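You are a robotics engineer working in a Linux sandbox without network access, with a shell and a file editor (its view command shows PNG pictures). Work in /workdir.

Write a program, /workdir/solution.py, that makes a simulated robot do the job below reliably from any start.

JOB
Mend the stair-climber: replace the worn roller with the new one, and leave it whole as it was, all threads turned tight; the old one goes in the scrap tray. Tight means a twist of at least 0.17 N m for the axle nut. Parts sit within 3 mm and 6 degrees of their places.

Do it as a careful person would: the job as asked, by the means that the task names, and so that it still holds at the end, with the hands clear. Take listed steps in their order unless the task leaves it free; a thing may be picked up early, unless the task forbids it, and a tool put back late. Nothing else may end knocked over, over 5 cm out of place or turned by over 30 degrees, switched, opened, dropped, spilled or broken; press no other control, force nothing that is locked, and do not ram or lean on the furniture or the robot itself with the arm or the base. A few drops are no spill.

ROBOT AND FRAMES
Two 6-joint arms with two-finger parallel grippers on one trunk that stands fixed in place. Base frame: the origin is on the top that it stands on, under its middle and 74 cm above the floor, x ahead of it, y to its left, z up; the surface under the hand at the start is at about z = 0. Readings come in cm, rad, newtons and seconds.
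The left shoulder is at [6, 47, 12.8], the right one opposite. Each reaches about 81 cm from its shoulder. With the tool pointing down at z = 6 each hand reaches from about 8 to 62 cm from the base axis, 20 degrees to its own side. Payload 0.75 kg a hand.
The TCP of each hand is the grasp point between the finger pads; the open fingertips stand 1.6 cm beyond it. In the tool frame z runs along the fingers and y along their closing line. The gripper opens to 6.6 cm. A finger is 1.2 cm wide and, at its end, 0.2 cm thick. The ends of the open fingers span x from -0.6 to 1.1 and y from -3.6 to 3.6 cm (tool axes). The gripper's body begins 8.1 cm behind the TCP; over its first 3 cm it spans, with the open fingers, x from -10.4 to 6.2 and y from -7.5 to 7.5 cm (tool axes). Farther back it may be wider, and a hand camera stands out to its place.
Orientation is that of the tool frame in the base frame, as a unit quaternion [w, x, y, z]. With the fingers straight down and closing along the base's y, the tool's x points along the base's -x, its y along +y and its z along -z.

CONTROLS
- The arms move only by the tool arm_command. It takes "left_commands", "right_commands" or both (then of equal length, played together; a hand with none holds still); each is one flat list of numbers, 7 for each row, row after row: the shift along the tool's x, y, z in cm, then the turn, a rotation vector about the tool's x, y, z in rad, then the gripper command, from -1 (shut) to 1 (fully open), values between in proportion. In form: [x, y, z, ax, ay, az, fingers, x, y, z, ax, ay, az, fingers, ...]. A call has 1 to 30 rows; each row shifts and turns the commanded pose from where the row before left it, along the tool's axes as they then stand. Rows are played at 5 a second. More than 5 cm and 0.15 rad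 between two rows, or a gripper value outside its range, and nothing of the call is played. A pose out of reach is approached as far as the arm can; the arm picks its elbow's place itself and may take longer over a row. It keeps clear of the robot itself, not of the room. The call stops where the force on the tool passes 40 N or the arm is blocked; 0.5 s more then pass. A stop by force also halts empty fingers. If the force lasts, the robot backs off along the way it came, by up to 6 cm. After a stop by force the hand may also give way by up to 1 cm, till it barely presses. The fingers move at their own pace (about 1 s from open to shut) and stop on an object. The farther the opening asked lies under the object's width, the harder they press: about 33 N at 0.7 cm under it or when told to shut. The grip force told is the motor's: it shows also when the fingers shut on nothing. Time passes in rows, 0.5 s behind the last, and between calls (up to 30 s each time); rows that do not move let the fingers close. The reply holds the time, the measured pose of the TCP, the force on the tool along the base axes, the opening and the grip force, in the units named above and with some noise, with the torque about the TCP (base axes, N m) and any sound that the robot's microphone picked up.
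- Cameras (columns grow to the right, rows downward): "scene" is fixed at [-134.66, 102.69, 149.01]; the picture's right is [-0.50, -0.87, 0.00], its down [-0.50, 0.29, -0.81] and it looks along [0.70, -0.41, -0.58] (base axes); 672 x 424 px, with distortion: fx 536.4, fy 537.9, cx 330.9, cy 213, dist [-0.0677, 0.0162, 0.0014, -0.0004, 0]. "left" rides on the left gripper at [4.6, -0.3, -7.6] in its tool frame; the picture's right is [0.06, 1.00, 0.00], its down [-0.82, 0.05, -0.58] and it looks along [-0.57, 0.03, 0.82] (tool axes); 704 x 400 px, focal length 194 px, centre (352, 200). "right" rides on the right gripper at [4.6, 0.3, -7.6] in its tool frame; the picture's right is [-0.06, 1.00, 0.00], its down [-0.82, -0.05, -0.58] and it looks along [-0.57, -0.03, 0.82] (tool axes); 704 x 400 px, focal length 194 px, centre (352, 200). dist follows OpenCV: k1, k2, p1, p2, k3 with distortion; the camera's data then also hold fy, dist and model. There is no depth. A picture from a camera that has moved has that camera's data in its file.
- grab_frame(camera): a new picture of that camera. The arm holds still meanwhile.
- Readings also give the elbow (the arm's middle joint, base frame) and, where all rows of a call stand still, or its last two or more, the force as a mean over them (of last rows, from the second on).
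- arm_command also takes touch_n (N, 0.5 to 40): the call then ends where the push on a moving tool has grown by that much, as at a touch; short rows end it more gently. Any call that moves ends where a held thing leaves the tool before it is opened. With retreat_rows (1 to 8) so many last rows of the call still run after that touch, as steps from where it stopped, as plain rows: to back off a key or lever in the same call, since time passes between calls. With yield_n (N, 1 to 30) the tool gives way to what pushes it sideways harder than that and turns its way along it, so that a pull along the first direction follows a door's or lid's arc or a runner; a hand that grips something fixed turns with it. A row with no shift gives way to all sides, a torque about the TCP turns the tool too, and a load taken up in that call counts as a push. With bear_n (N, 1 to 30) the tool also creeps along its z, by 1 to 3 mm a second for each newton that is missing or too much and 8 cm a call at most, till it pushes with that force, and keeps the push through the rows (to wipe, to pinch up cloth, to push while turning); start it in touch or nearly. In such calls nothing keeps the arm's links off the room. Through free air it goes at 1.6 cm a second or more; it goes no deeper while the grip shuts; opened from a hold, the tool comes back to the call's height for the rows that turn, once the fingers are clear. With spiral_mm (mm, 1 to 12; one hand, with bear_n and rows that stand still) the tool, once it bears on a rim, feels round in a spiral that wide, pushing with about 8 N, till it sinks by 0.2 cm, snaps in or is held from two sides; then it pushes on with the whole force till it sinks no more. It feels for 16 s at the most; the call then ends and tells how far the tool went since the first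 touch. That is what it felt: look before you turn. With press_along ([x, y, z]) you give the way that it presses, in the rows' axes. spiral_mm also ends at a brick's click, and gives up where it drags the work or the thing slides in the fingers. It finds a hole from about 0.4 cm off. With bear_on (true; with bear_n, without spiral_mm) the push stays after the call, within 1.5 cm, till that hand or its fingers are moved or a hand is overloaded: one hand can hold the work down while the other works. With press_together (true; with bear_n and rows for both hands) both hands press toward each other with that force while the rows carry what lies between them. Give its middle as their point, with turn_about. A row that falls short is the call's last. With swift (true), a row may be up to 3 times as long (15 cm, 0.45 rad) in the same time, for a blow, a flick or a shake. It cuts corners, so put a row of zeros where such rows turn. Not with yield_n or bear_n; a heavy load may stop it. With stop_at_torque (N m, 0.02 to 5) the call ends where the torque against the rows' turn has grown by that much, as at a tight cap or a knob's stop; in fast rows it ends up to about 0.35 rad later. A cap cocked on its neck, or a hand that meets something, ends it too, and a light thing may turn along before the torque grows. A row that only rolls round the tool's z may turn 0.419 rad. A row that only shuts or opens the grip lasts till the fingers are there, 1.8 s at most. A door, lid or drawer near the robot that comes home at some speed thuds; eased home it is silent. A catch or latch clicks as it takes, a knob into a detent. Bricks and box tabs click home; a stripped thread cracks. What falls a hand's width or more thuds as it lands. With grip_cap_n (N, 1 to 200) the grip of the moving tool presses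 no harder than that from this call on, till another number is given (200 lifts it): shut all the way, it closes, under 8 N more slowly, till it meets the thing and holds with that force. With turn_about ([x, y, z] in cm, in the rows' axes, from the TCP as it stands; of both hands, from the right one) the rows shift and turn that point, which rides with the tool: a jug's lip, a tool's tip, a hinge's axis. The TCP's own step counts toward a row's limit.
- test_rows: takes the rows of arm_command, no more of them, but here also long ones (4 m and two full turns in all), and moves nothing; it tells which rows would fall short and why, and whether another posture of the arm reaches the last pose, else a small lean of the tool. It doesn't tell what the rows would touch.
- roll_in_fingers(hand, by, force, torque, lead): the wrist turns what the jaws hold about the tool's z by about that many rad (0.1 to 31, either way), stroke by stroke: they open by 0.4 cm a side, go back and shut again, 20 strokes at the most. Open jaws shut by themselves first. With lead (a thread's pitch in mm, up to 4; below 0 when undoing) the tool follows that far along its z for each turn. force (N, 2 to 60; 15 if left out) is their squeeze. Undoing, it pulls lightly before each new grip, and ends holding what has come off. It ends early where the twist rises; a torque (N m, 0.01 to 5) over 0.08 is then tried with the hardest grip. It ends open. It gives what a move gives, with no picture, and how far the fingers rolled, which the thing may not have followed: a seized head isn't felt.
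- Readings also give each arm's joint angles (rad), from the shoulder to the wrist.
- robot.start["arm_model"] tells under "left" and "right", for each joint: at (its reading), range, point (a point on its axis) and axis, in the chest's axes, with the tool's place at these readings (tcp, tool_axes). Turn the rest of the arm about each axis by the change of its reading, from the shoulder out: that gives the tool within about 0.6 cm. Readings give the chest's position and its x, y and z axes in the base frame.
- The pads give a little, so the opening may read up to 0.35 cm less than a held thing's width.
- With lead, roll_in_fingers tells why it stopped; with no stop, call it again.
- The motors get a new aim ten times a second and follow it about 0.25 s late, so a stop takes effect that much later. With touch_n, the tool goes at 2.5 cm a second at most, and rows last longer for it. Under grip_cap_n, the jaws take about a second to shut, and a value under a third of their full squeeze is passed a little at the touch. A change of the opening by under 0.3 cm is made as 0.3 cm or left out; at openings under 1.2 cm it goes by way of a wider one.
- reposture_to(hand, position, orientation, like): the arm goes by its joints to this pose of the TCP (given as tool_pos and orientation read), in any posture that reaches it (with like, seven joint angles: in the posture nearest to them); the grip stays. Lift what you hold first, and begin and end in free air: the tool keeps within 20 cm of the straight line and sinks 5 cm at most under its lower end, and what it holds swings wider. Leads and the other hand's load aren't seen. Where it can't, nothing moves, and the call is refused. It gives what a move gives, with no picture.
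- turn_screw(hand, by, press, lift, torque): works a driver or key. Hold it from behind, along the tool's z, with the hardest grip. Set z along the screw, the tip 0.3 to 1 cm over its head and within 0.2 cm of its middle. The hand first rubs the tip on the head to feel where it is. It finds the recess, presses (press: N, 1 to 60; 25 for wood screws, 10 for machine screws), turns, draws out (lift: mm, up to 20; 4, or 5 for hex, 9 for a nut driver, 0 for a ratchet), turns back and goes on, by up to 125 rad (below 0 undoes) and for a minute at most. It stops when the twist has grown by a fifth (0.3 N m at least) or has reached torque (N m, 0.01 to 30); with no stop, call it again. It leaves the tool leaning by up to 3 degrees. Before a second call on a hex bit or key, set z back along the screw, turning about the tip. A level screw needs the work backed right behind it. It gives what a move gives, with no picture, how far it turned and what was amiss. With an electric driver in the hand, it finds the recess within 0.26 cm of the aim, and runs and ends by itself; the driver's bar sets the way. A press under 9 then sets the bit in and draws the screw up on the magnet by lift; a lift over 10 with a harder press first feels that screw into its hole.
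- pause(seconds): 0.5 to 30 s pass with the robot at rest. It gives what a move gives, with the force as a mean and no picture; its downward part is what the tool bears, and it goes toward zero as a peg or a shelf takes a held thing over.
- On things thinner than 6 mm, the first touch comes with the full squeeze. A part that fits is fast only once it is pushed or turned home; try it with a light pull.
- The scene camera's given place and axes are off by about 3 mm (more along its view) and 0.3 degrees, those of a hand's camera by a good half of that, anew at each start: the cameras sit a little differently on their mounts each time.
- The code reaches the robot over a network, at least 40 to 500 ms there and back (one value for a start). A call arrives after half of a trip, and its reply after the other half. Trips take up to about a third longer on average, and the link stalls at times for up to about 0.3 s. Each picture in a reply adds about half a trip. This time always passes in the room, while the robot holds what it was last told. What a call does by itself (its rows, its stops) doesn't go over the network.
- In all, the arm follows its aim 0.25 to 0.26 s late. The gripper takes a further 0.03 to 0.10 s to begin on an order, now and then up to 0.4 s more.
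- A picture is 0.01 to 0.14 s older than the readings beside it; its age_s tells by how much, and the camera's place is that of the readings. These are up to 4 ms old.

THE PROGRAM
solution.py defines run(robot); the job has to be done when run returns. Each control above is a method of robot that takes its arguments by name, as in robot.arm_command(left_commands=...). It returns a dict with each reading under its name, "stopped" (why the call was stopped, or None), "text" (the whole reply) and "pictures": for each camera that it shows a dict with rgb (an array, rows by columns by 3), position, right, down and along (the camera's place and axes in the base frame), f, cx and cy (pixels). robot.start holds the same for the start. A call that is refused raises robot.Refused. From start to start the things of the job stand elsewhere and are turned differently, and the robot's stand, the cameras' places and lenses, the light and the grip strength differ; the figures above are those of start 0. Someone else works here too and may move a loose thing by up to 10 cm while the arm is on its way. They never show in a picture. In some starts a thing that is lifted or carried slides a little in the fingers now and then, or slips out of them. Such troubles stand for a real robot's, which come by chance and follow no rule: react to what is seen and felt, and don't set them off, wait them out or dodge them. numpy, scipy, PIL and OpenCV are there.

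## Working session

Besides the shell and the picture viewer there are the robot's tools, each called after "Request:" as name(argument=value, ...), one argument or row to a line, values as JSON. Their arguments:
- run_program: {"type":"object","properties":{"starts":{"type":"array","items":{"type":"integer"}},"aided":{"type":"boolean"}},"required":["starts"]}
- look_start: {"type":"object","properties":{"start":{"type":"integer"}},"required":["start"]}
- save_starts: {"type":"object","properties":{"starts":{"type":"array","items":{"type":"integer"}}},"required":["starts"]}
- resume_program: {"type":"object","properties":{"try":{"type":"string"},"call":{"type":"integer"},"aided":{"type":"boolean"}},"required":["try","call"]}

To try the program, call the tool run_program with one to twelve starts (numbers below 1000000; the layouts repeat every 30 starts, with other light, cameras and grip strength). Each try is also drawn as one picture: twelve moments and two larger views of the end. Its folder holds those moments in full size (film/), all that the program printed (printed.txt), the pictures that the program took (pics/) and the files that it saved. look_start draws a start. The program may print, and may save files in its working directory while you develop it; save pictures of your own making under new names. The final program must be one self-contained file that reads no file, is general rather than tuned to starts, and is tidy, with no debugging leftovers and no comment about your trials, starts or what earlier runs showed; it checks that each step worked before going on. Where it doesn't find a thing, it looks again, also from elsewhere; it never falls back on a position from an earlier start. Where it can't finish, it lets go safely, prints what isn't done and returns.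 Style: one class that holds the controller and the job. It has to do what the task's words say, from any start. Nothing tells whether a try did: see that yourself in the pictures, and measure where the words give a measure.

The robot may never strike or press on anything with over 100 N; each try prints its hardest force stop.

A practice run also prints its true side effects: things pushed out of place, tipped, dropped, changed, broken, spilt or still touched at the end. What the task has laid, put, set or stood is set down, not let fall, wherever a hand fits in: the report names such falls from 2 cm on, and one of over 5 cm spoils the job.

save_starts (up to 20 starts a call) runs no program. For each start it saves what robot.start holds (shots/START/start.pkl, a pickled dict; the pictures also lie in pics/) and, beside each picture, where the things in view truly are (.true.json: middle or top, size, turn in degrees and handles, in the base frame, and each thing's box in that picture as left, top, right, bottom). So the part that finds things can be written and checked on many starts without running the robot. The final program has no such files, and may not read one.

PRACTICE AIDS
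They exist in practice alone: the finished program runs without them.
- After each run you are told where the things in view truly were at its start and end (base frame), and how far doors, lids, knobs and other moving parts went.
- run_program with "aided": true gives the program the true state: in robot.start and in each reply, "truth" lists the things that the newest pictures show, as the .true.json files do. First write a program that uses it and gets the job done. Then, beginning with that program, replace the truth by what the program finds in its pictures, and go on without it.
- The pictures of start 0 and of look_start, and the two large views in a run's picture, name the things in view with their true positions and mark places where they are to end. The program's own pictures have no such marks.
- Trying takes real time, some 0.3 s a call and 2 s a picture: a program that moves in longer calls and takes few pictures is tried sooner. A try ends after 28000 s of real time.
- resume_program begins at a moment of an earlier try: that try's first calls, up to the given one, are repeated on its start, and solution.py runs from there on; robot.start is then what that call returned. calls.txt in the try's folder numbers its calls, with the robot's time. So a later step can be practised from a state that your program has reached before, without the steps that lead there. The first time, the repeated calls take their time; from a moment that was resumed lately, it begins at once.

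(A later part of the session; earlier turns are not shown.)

Request:
run_program(
  starts=[119,120,121,122,123,124,125,126,127,128,129,130],
)

```text
start 119: the program ran to its end; ended at 1255 s after 829 calls; force stops 0; side effects: none; picture: runs/040_start119/film.png
truly, at the start (base frame, cm): inner star plate middle [17.8, -10.0, 5.4], turned -90.0 degrees; trolley roller middle [21.7, -10.0, 4.7], turned -90.0 degrees; trolley roller middle [13.9, -5.5, 4.7], turned -90.0 degrees; roller middle [15.9, -22.0, 1.0], turned 166.0 degrees; outer star plate middle [17.8, -10.0, 7.5], turned -90.0 degrees; hub collar middle [16.5, -10.0, 8.7], turned -90.0 degrees; axle nut middle [21.7, -10.0, 8.0], turned -90.0 degrees; axle nut middle [13.9, -5.5, 8.0], turned -90.0 degrees; axle nut middle [13.9, -14.5, 8.0], turned -90.0 degrees; hub cap middle [16.5, -10.0, 10.2], turned -90.0 degrees; worn roller middle [13.9, -14.5, 4.7], turned -90.0 degrees; scrap top [16.2, 9.5, 0.4], turned -119.0 degrees; climber leaflet middle [41.9, -13.8, 13.3], turned -88.0 degrees
truly, at the end (base frame, cm): inner star plate middle [17.8, -10.0, 5.4], turned -89.0 degrees; trolley roller middle [21.7, -10.0, 4.7], turned -89.0 degrees; trolley roller middle [13.9, -5.5, 4.7], turned -89.0 degrees; roller middle [13.9, -14.5, 4.7], turned 96.0 degrees; outer star plate middle [17.8, -10.0, 7.5], turned -89.0 degrees; hub collar middle [16.5, -10.0, 8.7], turned -151.0 degrees; axle nut middle [21.7, -9.9, 8.0], turned 177.0 degrees; axle nut middle [13.8, -5.5, 8.0], turned 91.0 degrees; axle nut middle [14.0, -14.6, 8.0], turned 25.0 degrees; hub cap middle [16.5, -10.0, 10.2], turned -104.0 degrees; worn roller middle [15.0, 7.4, 1.4], turned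 -71.0 degrees; scrap top [16.2, 9.5, 0.4], turned -119.0 degrees; climber leaflet middle [41.9, -13.8, 13.3], turned -88.0 degrees; scrap tray middle [16.2, 9.5, 1.5], turned -119.0 degrees
The stair-climber is mended.

start 120: the program ran to its end; ended at 1202 s after 895 calls; force stops 0; side effects: none; picture: runs/040_start120/film.png
truly, at the start (base frame, cm): inner star plate middle [17.8, -10.0, 5.4], turned -90.0 degrees; trolley roller middle [21.7, -10.0, 4.7], turned -90.0 degrees; trolley roller middle [13.9, -5.5, 4.7], turned -90.0 degrees; roller middle [2.6, -14.3, 1.0], turned -66.0 degrees; outer star plate middle [17.8, -10.0, 7.5], turned -90.0 degrees; hub collar middle [16.5, -10.0, 8.7], turned -90.0 degrees; axle nut middle [21.7, -10.0, 8.0], turned -90.0 degrees; axle nut middle [13.9, -5.5, 8.0], turned -90.0 degrees; axle nut middle [13.9, -14.5, 8.0], turned -90.0 degrees; hub cap middle [16.5, -10.0, 10.2], turned -90.0 degrees; worn roller middle [13.9, -14.5, 4.7], turned -90.0 degrees; scrap top [19.5, 19.9, 0.4], turned -85.0 degrees; climber leaflet middle [40.4, -21.1, 13.3], turned -85.0 degrees; scrap tray middle [19.5, 19.9, 1.5], turned -85.0 degrees
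truly, at the end (base frame, cm): inner star plate middle [17.8, -10.0, 5.4], turned -90.0 degrees; trolley roller middle [21.7, -10.0, 4.7], turned -88.0 degrees; trolley roller middle [13.9, -5.5, 4.7], turned -91.0 degrees; roller middle [13.9, -14.5, 4.7], turned -72.0 degrees; outer star plate middle [17.8, -10.0, 7.5], turned -90.0 degrees; hub collar middle [16.5, -10.1, 8.7], turned -91.0 degrees; axle nut middle [21.7, -10.0, 8.0], turned 150.0 degrees; axle nut middle [13.9, -5.5, 8.0], turned 127.0 degrees; axle nut middle [13.9, -14.5, 8.0], turned 151.0 degrees; hub cap middle [16.5, -10.0, 10.2], turned -89.0 degrees; worn roller middle [20.1, 17.5, 1.4], turned -76.0 degrees; scrap top [19.5, 19.9, 0.4], turned -85.0 degrees; climber leaflet middle [40.4, -21.1, 13.3], turned -85.0 degrees; scrap tray middle [19.5, 19.9, 1.5], turned -85.0 degrees
put on the nut0: the nut0 is not where it was seen
put on the nut0: the arm fell short
put on the nut0: the arm fell short
The stair-climber is mended.

start 121: the program ran to its end; ended at 1177 s after 824 calls; force stops 0; side effects: none; picture: runs/040_start121/film.png
truly, at the start (base frame, cm): inner star plate middle [27.8, -10.0, 5.4], turned -90.0 degrees; trolley roller middle [31.7, -10.0, 4.7], turned -90.0 degrees; trolley roller middle [23.9, -5.5, 4.7], turned -90.0 degrees; brass spacer middle [23.9, -5.5, 6.2], turned -90.0 degrees; roller middle [22.1, -29.3, 1.0], turned 121.0 degrees; brass spacer middle [23.9, -14.5, 6.2], turned -90.0 degrees; outer star plate middle [27.8, -10.0, 7.5], turned -90.0 degrees; hub collar middle [26.5, -10.0, 8.7], turned -90.0 degrees; axle nut middle [31.7, -10.0, 8.0], turned -90.0 degrees; axle nut middle [23.9, -5.5, 8.0],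 turned -90.0 degrees; axle nut middle [23.9, -14.5, 8.0], turned -90.0 degrees; hub cap middle [26.5, -10.0, 10.2], turned -90.0 degrees; worn roller middle [23.9, -14.5, 4.7], turned -90.0 degrees; scrap top [14.1, 14.9, 0.4], turned -124.0 degrees; climber leaflet middle [48.9, 3.5, 13.3], turned -82.0 degrees; scrap tray middle [14.1, 14.9, 1.5], turned -124.0 degrees
truly, at the end (base frame, cm): inner star plate middle [27.8, -10.0, 5.4], turned -89.0 degrees; trolley roller middle [31.7, -10.0, 4.7], turned -90.0 degrees; trolley roller middle [23.9, -5.5, 4.7], turned -90.0 degrees; brass spacer middle [23.9, -5.6, 6.2], turned -95.0 degrees; roller middle [24.0, -14.5, 4.7], turned 135.0 degrees; brass spacer middle [24.0, -14.5, 6.2], turned -116.0 degrees; outer star plate middle [27.8, -10.0, 7.5], turned -90.0 degrees; hub collar middle [26.4, -10.1, 8.7], turned -90.0 degrees; axle nut middle [31.7, -9.9, 8.0], turned -49.0 degrees; axle nut middle [23.9, -5.5, 8.0], turned 86.0 degrees; axle nut middle [24.0, -14.5, 8.0], turned 27.0 degrees; hub cap middle [26.5, -10.0, 10.2], turned -90.0 degrees; worn roller middle [12.9, 12.7, 1.4], turned -68.0 degrees; scrap top [14.1, 14.9, 0.4], turned -124.0 degrees; climber leaflet middle [48.9, 3.5, 13.3], turned -82.0 degrees; scrap tray middle [14.1, 14.9, 1.5], turned -124.0 degrees
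The stair-climber is mended.

start 122: the program ran to its end; ended at 1224 s after 846 calls; force stops 0; side effects: none; picture: runs/040_start122/film.png
truly, at the start (base frame, cm): inner star plate middle [27.8, -10.0, 5.4], turned -90.0 degrees; trolley roller middle [31.7, -10.0, 4.7], turned -90.0 degrees; brass spacer middle [31.7, -10.0, 6.2], turned -90.0 degrees; trolley roller middle [23.9, -5.5, 4.7], turned -90.0 degrees; roller middle [17.0, -18.3, 1.0], turned -169.0 degrees; brass spacer middle [23.9, -14.5, 6.2], turned -90.0 degrees; outer star plate middle [27.8, -10.0, 7.5], turned -90.0 degrees; hub collar middle [26.5, -10.0, 8.7], turned -90.0 degrees; axle nut middle [31.7, -10.0, 8.0], turned -90.0 degrees; axle nut middle [23.9, -5.5, 8.0], turned -90.0 degrees; axle nut middle [23.9, -14.5, 8.0], turned -90.0 degrees; hub cap middle [26.5, -10.0, 10.2], turned -90.0 degrees; worn roller middle [23.9, -14.5, 4.7], turned -90.0 degrees; scrap top [18.1, 10.9, 0.4], turned -102.0 degrees; scrap tray middle [18.1, 10.9, 1.5], turned -102.0 degrees; climber leaflet middle [53.8, -3.4, 13.3], turned -79.0 degrees
truly, at the end (base frame, cm): inner star plate middle [27.8, -9.9, 5.4], turned -90.0 degrees; trolley roller middle [31.6, -9.9, 4.7], turned -90.0 degrees; trolley roller middle [23.8, -5.5, 4.7], turned -91.0 degrees; roller middle [23.9, -14.5, 4.7], turned -117.0 degrees; outer star plate middle [27.8, -10.0, 7.5], turned -90.0 degrees; hub collar middle [26.5, -10.0, 8.7], turned -108.0 degrees; axle nut middle [31.7, -9.9, 8.0], turned 75.0 degrees; axle nut middle [23.8, -5.4, 8.0], turned 83.0 degrees; axle nut middle [23.9, -14.5, 8.0], turned 21.0 degrees; hub cap middle [26.5, -10.0, 10.2], turned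 -90.0 degrees; worn roller middle [17.4, 7.6, 1.4], turned -72.0 degrees; scrap top [18.1, 10.9, 0.4], turned -102.0 degrees; scrap tray middle [18.1, 10.9, 1.5], turned -102.0 degrees; climber leaflet middle [53.8, -3.4, 13.3], turned -79.0 degrees
The stair-climber is mended.

start 123: the program ran to its end; ended at 1274 s after 879 calls; force stops 0; side effects: none; picture: runs/040_start123/film.png
truly, at the start (base frame, cm): inner star plate middle [12.8, -5.0, 5.4], turned -90.0 degrees; trolley roller middle [16.7, -5.0, 4.7], turned -90.0 degrees; trolley roller middle [8.9, -0.5, 4.7], turned -90.0 degrees; roller middle [6.8, -16.9, 1.0], turned 81.0 degrees; outer star plate middle [12.8, -5.0, 7.5], turned -90.0 degrees; axle nut middle [16.7, -5.0, 8.0], turned -90.0 degrees; axle nut middle [8.9, -0.5, 8.0], turned -90.0 degrees; axle nut middle [8.9, -9.5, 8.0], turned -90.0 degrees; hub cap middle [11.5, -5.0, 10.2], turned -90.0 degrees; worn roller middle [8.9, -9.5, 4.7], turned -90.0 degrees; scrap top [7.0, 16.4, 0.4], turned -61.0 degrees; climber leaflet middle [38.0, 2.0, 13.3], turned -99.0 degrees; scrap tray middle [7.0, 16.4, 1.5], turned -61.0 degrees
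truly, at the end (base frame, cm): inner star plate middle [12.8, -4.9, 5.4], turned -90.0 degrees; trolley roller middle [16.7, -5.0, 4.7], turned -93.0 degrees; brass spacer middle [16.7, -5.0, 6.2], turned -91.0 degrees; trolley roller middle [9.0, -0.4, 4.7], turned -93.0 degrees; roller middle [8.9, -9.4, 4.7], turned 99.0 degrees; brass spacer middle [8.9, -9.4, 6.2], turned -103.0 degrees; outer star plate middle [12.8, -4.9, 7.5], turned -90.0 degrees; hub collar middle [11.5, -5.0, 8.7], turned -57.0 degrees; axle nut middle [16.7, -4.9, 8.0], turned 111.0 degrees; axle nut middle [8.9, -0.4, 8.0], turned 36.0 degrees; axle nut middle [8.9, -9.4, 8.0], turned 94.0 degrees; hub cap middle [11.5, -5.0, 10.2], turned -90.0 degrees; worn roller middle [8.9, 13.8, 1.4], turned -66.0 degrees; climber leaflet middle [38.0, 2.0, 13.3], turned -99.0 degrees; scrap tray middle [7.0, 16.4, 1.5], turned -61.0 degrees
The stair-climber is mended.

start 124: the program ran to its end; ended at 1235 s after 836 calls; force stops 0; side effects: none; picture: runs/040_start124/film.png
truly, at the start (base frame, cm): trolley roller middle [21.7, -10.0, 4.7], turned -90.0 degrees; trolley roller middle [13.9, -5.5, 4.7], turned -90.0 degrees; roller middle [6.7, -14.6, 1.0], turned -25.0 degrees; outer star plate middle [17.8, -10.0, 7.5], turned -90.0 degrees; axle nut middle [21.7, -10.0, 8.0], turned -90.0 degrees; axle nut middle [13.9, -5.5, 8.0], turned -90.0 degrees; axle nut middle [13.9, -14.5, 8.0], turned -90.0 degrees; worn roller middle [13.9, -14.5, 4.7], turned -90.0 degrees; scrap top [20.2, 16.3, 0.4], turned -97.0 degrees; climber leaflet middle [45.4, 2.4, 13.3], turned -86.0 degrees
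truly, at the end (base frame, cm): inner star plate middle [17.9, -9.9, 5.4], turned -90.0 degrees; trolley roller middle [21.8, -10.0, 4.7], turned -92.0 degrees; trolley roller middle [14.0, -5.4, 4.7], turned -92.0 degrees; roller middle [13.9, -14.5, 4.7], turned -113.0 degrees; outer star plate middle [17.8, -9.9, 7.5], turned -89.0 degrees; hub collar middle [16.5, -9.9, 8.7], turned -90.0 degrees; axle nut middle [21.8, -9.9, 8.0], turned -149.0 degrees; axle nut middle [14.0, -5.4, 8.0], turned 34.0 degrees; axle nut middle [14.0, -14.4, 8.0], turned 83.0 degrees; hub cap middle [16.5, -10.0, 10.2], turned -92.0 degrees; worn roller middle [19.8, 11.5, 1.4], turned -76.0 degrees; scrap top [20.2, 16.3, 0.4], turned -97.0 degrees; climber leaflet middle [45.4, 2.4, 13.3], turned -86.0 degrees; scrap tray middle [20.2, 16.3, 1.5], turned -97.0 degrees
The stair-climber is mended.

start 125: the program ran to its end; ended at 1294 s after 907 calls; force stops 0; side effects: none; picture: runs/040_start125/film.png
truly, at the start (base frame, cm): inner star plate middle [27.8, -10.0, 5.4], turned -90.0 degrees; trolley roller middle [31.7, -10.0, 4.7], turned -90.0 degrees; trolley roller middle [23.9, -5.5, 4.7], turned -90.0 degrees; roller middle [21.8, -22.1, 1.0], turned -175.0 degrees; outer star plate middle [27.8, -10.0, 7.5], turned -90.0 degrees; hub collar middle [26.5, -10.0, 8.7], turned -90.0 degrees; axle nut middle [31.7, -10.0, 8.0], turned -90.0 degrees; axle nut middle [23.9, -5.5, 8.0], turned -90.0 degrees; axle nut middle [23.9, -14.5, 8.0], turned -90.0 degrees; hub cap middle [26.5, -10.0, 10.2], turned -90.0 degrees; worn roller middle [23.9, -14.5, 4.7], turned -90.0 degrees; scrap top [16.5, 16.9, 0.4], turned -115.0 degrees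; climber leaflet middle [47.8, -8.4, 13.3], turned -87.0 degrees; scrap tray middle [16.5, 16.9, 1.5], turned -115.0 degrees
truly, at the end (base frame, cm): inner star plate middle [27.8, -9.9, 5.4], turned -90.0 degrees; trolley roller middle [31.6, -10.0, 4.7], turned -91.0 degrees; trolley roller middle [23.8, -5.4, 4.7], turned -90.0 degrees; roller middle [23.8, -14.4, 4.7], turned -158.0 degrees; outer star plate middle [27.8, -9.9, 7.5], turned -89.0 degrees; hub collar middle [26.4, -10.0, 8.7], turned -91.0 degrees; axle nut middle [31.7, -10.0, 8.0], turned 46.0 degrees; axle nut middle [23.9, -5.4, 8.0], turned 105.0 degrees; axle nut middle [23.8, -14.4, 8.0], turned 83.0 degrees; hub cap middle [26.5, -10.0, 10.2], turned -105.0 degrees; worn roller middle [14.7, 12.5, 1.4], turned -69.0 degrees; scrap top [16.5, 16.9, 0.4], turned -114.0 degrees; climber leaflet middle [47.8, -8.4, 13.3], turned -87.0 degrees; scrap tray middle [16.5, 16.9, 1.5], turned -114.0 degrees
take off the worn roller: the worn roller does not stand where it was put
put on the plate: the plate is not where it was seen
The stair-climber is mended.

start 126: the program ran to its end; ended at 1266 s after 820 calls; force stops 0; side effects: none; picture: runs/040_start126/film.png
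truly, at the start (base frame, cm): inner star plate middle [17.8, -10.0, 5.4], turned -90.0 degrees; trolley roller middle [21.7, -10.0, 4.7], turned -90.0 degrees; brass spacer middle [21.7, -10.0, 6.2], turned -90.0 degrees; trolley roller middle [13.9, -5.5, 4.7], turned -90.0 degrees; roller middle [5.7, -26.7, 1.0], turned -85.0 degrees; outer star plate middle [17.8, -10.0, 7.5], turned -90.0 degrees; axle nut middle [21.7, -10.0, 8.0], turned -90.0 degrees; axle nut middle [13.9, -5.5, 8.0], turned -90.0 degrees; axle nut middle [13.9, -14.5, 8.0], turned -90.0 degrees; hub cap middle [16.5, -10.0, 10.2], turned -90.0 degrees; worn roller middle [13.9, -14.5, 4.7], turned -90.0 degrees; scrap top [19.3, 21.3, 0.4], turned -108.0 degrees; climber leaflet middle [43.5, 1.5, 13.3], turned -95.0 degrees; scrap tray middle [19.3, 21.3, 1.5], turned -108.0 degrees
truly, at the end (base frame, cm): inner star plate middle [17.8, -10.0, 5.4], turned -89.0 degrees; trolley roller middle [21.7, -9.9, 4.7], turned -88.0 degrees; trolley roller middle [13.9, -5.5, 4.7], turned -88.0 degrees; roller middle [13.9, -14.5, 4.7], turned -112.0 degrees; outer star plate middle [17.9, -10.0, 7.5], turned -89.0 degrees; hub collar middle [16.5, -10.1, 8.7], turned -151.0 degrees; axle nut middle [21.7, -10.0, 8.0], turned 51.0 degrees; axle nut middle [13.9, -5.5, 8.0], turned -29.0 degrees; axle nut middle [14.0, -14.5, 8.0], turned 64.0 degrees; hub cap middle [16.5, -10.0, 10.2], turned -91.0 degrees; worn roller middle [17.8, 16.8, 1.4], turned -70.0 degrees; scrap top [19.3, 21.3, 0.4], turned -108.0 degrees; scrap tray middle [19.3, 21.3, 1.5], turned -108.0 degrees; climber leaflet middle [43.5, 1.5, 13.3], turned -95.0 degrees
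The stair-climber is mended.

start 127: the program ran to its end; ended at 1121 s after 830 calls; force stops 0; side effects: none; picture: runs/040_start127/film.png
truly, at the start (base frame, cm): inner star plate middle [17.8, -10.0, 5.4], turned -90.0 degrees; trolley roller middle [21.7, -10.0, 4.7], turned -90.0 degrees; trolley roller middle [13.9, -5.5, 4.7], turned -90.0 degrees; roller middle [3.1, -23.5, 1.0], turned -178.0 degrees; outer star plate middle [17.8, -10.0, 7.5], turned -90.0 degrees; hub collar middle [16.5, -10.0, 8.7], turned -90.0 degrees; axle nut middle [21.7, -10.0, 8.0], turned -90.0 degrees; axle nut middle [13.9, -5.5, 8.0], turned -90.0 degrees; axle nut middle [13.9, -14.5, 8.0], turned -90.0 degrees; hub cap middle [16.5, -10.0, 10.2], turned -90.0 degrees; worn roller middle [13.9, -14.5, 4.7], turned -90.0 degrees; scrap top [20.4, 16.3, 0.4], turned -76.0 degrees; climber leaflet middle [48.2, 0.2, 13.3], turned -84.0 degrees; scrap tray middle [20.4, 16.3, 1.5], turned -76.0 degrees
truly, at the end (base frame, cm): inner star plate middle [17.7, -10.0, 5.4], turned -90.0 degrees; trolley roller middle [21.6, -10.0, 4.7], turned -88.0 degrees; trolley roller middle [13.8, -5.5, 4.7], turned -91.0 degrees; roller middle [13.8, -14.5, 4.7], turned 148.0 degrees; outer star plate middle [17.8, -10.0, 7.5], turned -90.0 degrees; hub collar middle [16.5, -10.0, 8.7], turned 89.0 degrees; axle nut middle [21.6, -10.0, 8.0], turned 132.0 degrees; axle nut middle [13.9, -5.5, 8.0], turned 48.0 degrees; axle nut middle [13.8, -14.5, 8.0], turned 32.0 degrees; hub cap middle [16.5, -10.0, 10.2], turned -90.0 degrees; worn roller middle [20.6, 16.4, 1.4], turned -74.0 degrees; scrap top [20.4, 16.3, 0.4], turned -76.0 degrees;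 scrap tray middle [20.4, 16.3, 1.5], turned -76.0 degrees; climber leaflet middle [48.2, 0.2, 13.3], turned -84.0 degrees
The stair-climber is mended.

start 128: the program ran to its end; ended at 1141 s after 859 calls; force stops 0; side effects: none; picture: runs/040_start128/film.png
truly, at the start (base frame, cm): inner star plate middle [17.8, -10.0, 5.4], turned -90.0 degrees; trolley roller middle [21.7, -10.0, 4.7], turned -90.0 degrees; trolley roller middle [13.9, -5.5, 4.7], turned -90.0 degrees; roller middle [4.7, -20.6, 1.0], turned 58.0 degrees; outer star plate middle [17.8, -10.0, 7.5], turned -90.0 degrees; axle nut middle [21.7, -10.0, 8.0], turned -90.0 degrees; axle nut middle [13.9, -5.5, 8.0], turned -90.0 degrees; axle nut middle [13.9, -14.5, 8.0], turned -90.0 degrees; hub cap middle [16.5, -10.0, 10.2], turned -90.0 degrees; worn roller middle [13.9, -14.5, 4.7], turned -90.0 degrees; scrap top [6.9, 16.1, 0.4], turned -99.0 degrees; climber leaflet middle [37.8, -3.7, 13.3], turned -96.0 degrees
truly, at the end (base frame, cm): inner star plate middle [17.8, -9.9, 5.4], turned -90.0 degrees; trolley roller middle [21.8, -9.9, 4.7], turned -92.0 degrees; trolley roller middle [13.9, -5.4, 4.7], turned -89.0 degrees; roller middle [13.9, -14.4, 4.7], turned 25.0 degrees; outer star plate middle [17.8, -9.9, 7.5], turned -90.0 degrees; hub collar middle [16.5, -10.0, 8.7], turned -91.0 degrees; axle nut middle [21.7, -9.9, 8.0], turned 19.0 degrees; axle nut middle [13.9, -5.4, 8.0], turned 92.0 degrees; axle nut middle [14.0, -14.5, 8.0], turned 92.0 degrees; hub cap middle [16.5, -10.0, 10.2], turned -91.0 degrees; worn roller middle [6.8, 13.7, 1.4], turned -62.0 degrees; climber leaflet middle [37.8, -3.7, 13.3], turned -96.0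 degrees; scrap tray middle [6.9, 16.0, 1.5], turned -99.0 degrees
The stair-climber is mended.

start 129: the program ran to its end; ended at 1152 s after 840 calls; force stops 0; side effects: none; picture: runs/040_start129/film.png
truly, at the start (base frame, cm): inner star plate middle [22.8, -5.0, 5.4], turned -90.0 degrees; trolley roller middle [26.7, -5.0, 4.7], turned -90.0 degrees; brass spacer middle [26.7, -5.0, 6.2], turned -90.0 degrees; trolley roller middle [18.9, -0.5, 4.7], turned -90.0 degrees; roller middle [33.0, -3.3, 1.0], turned 33.0 degrees; outer star plate middle [22.8, -5.0, 7.5], turned -90.0 degrees; hub collar middle [21.5, -5.0, 8.7], turned -90.0 degrees; axle nut middle [26.7, -5.0, 8.0], turned -90.0 degrees; axle nut middle [18.9, -0.5, 8.0], turned -90.0 degrees; axle nut middle [18.9, -9.5, 8.0], turned -90.0 degrees; hub cap middle [21.5, -5.0, 10.2], turned -90.0 degrees; worn roller middle [18.9, -9.5, 4.7], turned -90.0 degrees; scrap top [19.1, 26.8, 0.4], turned -67.0 degrees; climber leaflet middle [53.2, -1.3, 13.3], turned -95.0 degrees; scrap tray middle [19.1, 26.8, 1.5], turned -67.0 degrees
truly, at the end (base frame, cm): inner star plate middle [22.9, -5.0, 5.4], turned -90.0 degrees; trolley roller middle [26.8, -5.0, 4.7], turned -92.0 degrees; brass spacer middle [26.7, -4.9, 6.2], turned -91.0 degrees; trolley roller middle [19.0, -0.4, 4.7], turned -89.0 degrees; roller middle [18.9, -9.5, 4.7], turned 79.0 degrees; outer star plate middle [22.8, -5.0, 7.5], turned -89.0 degrees; hub collar middle [21.4, -5.0, 8.7], turned -92.0 degrees; axle nut middle [26.8, -4.9, 8.0], turned 82.0 degrees; axle nut middle [18.9, -0.5, 8.0], turned 94.0 degrees; axle nut middle [19.0, -9.5, 8.0], turned 95.0 degrees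; hub cap middle [21.5, -5.0, 10.2], turned -90.0 degrees; worn roller middle [20.4, 24.8, 1.4], turned -74.0 degrees; scrap top [19.1, 26.8, 0.4], turned -67.0 degrees; scrap tray middle [19.1, 26.8, 1.5], turned -67.0 degrees; climber leaflet middle [53.2, -1.3, 13.3], turned -95.0 degrees
The stair-climber is mended.

start 130: the program ran to its end; ended at 1196 s after 859 calls; force stops 0; side effects: none; picture: runs/040_start130/film.png
truly, at the start (base frame, cm): inner star plate middle [27.8, 0.0, 5.4], turned -90.0 degrees; trolley roller middle [31.7, 0.0, 4.7], turned -90.0 degrees; trolley roller middle [23.9, 4.5, 4.7], turned -90.0 degrees; roller middle [33.2, -26.2, 1.0], turned -150.0 degrees; outer star plate middle [27.8, 0.0, 7.5], turned -90.0 degrees; hub collar middle [26.5, 0.0, 8.7], turned -90.0 degrees; axle nut middle [31.7, 0.0, 8.0], turned -90.0 degrees; axle nut middle [23.9, 4.5, 8.0], turned -90.0 degrees; axle nut middle [23.9, -4.5, 8.0], turned -90.0 degrees; hub cap middle [26.5, 0.0, 10.2], turned -90.0 degrees; worn roller middle [23.9, -4.5, 4.7], turned -90.0 degrees; scrap top [17.9, 27.8, 0.4], turned -125.0 degrees; climber leaflet middle [51.2, 3.2, 13.3], turned -89.0 degrees; scrap tray middle [17.9, 27.8, 1.5], turned -125.0 degrees
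truly, at the end (base frame, cm): inner star plate middle [27.8, 0.1, 5.4], turned -90.0 degrees; trolley roller middle [31.7, 0.0, 4.7], turned -94.0 degrees; trolley roller middle [24.0, 4.6, 4.7], turned -95.0 degrees; brass spacer middle [24.0, 4.6, 6.2], turned -93.0 degrees; roller middle [23.9, -4.4, 4.7], turned -128.0 degrees; brass spacer middle [23.9, -4.4, 6.2], turned -75.0 degrees; outer star plate middle [27.9, 0.0, 7.5], turned -90.0 degrees; hub collar middle [26.5, -0.1, 8.7], turned -97.0 degrees; axle nut middle [31.7, 0.0, 8.0], turned 127.0 degrees; axle nut middle [24.0, 4.6, 8.0], turned 90.0 degrees; axle nut middle [23.9, -4.4, 8.0], turned 89.0 degrees; hub cap middle [26.5, 0.0, 10.2], turned -104.0 degrees; worn roller middle [16.2, 25.3, 1.4], turned -73.0 degrees; scrap top [17.9, 27.7, 0.4], turned -125.0 degrees; scrap tray middle [17.9, 27.7, 1.5], turned -125.0 degrees; climber leaflet middle [51.2, 3.2, 13.3], turned -89.0 degrees
put on the nut0: the nut0 is not where it was seen
The stair-climber is mended.
```

```bash
cd /workdir && python - <<'EOF'
import glob,cv2,numpy as np
tiles=[]
for s in range(119,131):
    f=sorted(glob.glob(f'runs/040_start{s}/film/11_*.png'))[0]
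    im=cv2.resize(cv2.imread(f),(520,325),interpolation=cv2.INTER_AREA)
    cv2.putText(im,str(s),(440,24),0,0.8,(0,255,255),2); tiles.append(im)
cv2.imwrite('/tmp/end040.png',np.vstack([np.hstack(tiles[i:i+3]) for i in range(0,12,3)]))
EOF
cmp solution.py dev/main_v16.py && cmp solution.py runs/040_start130/solution.py && echo same; grep -c . runs/040_*/printed.txt; grep -h "left the tool" runs/040_*/printed.txt | wc -l
```

```text
same
runs/040_start119/printed.txt:1
runs/040_start120/printed.txt:4
runs/040_start121/printed.txt:1
runs/040_start122/printed.txt:1
runs/040_start123/printed.txt:1
runs/040_start124/printed.txt:1
runs/040_start125/printed.txt:3
runs/040_start126/printed.txt:1
runs/040_start127/printed.txt:1
runs/040_start128/printed.txt:1
runs/040_start129/printed.txt:1
runs/040_start130/printed.txt:2
0
```

View /tmp/end040.png

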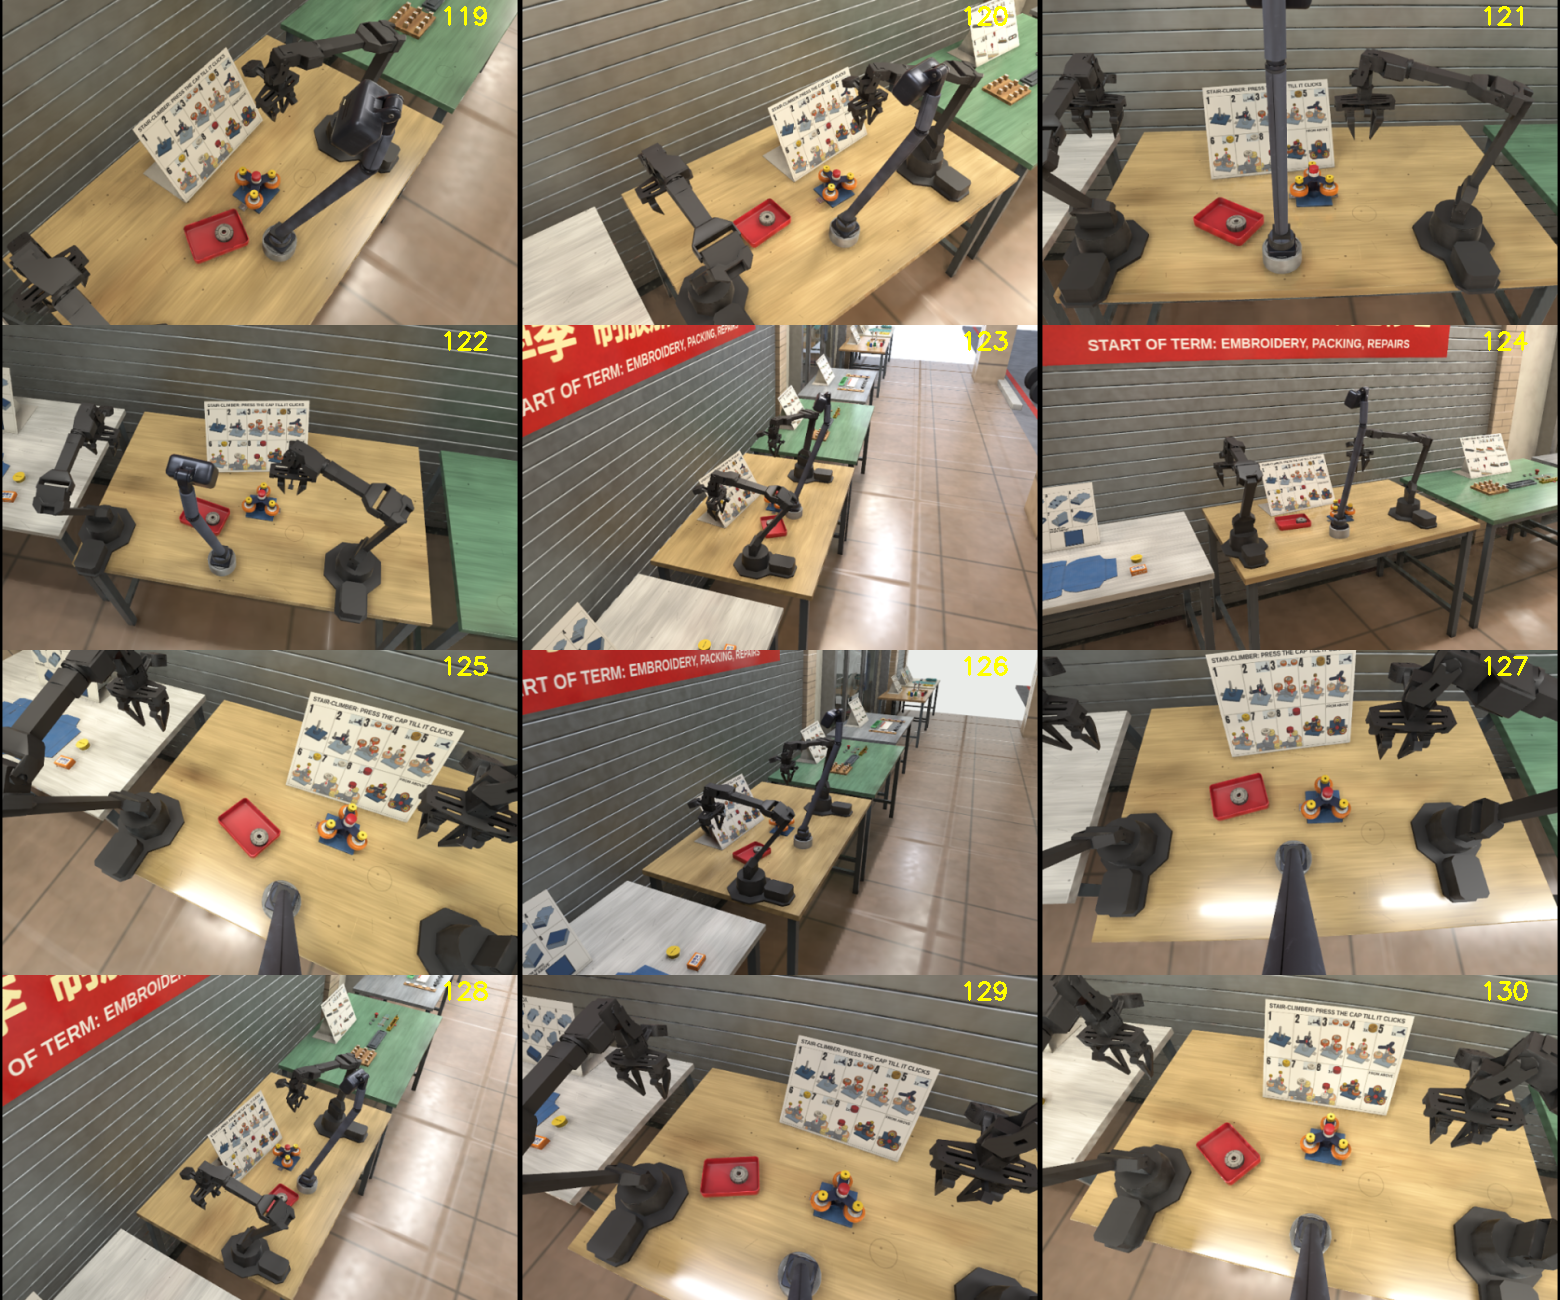

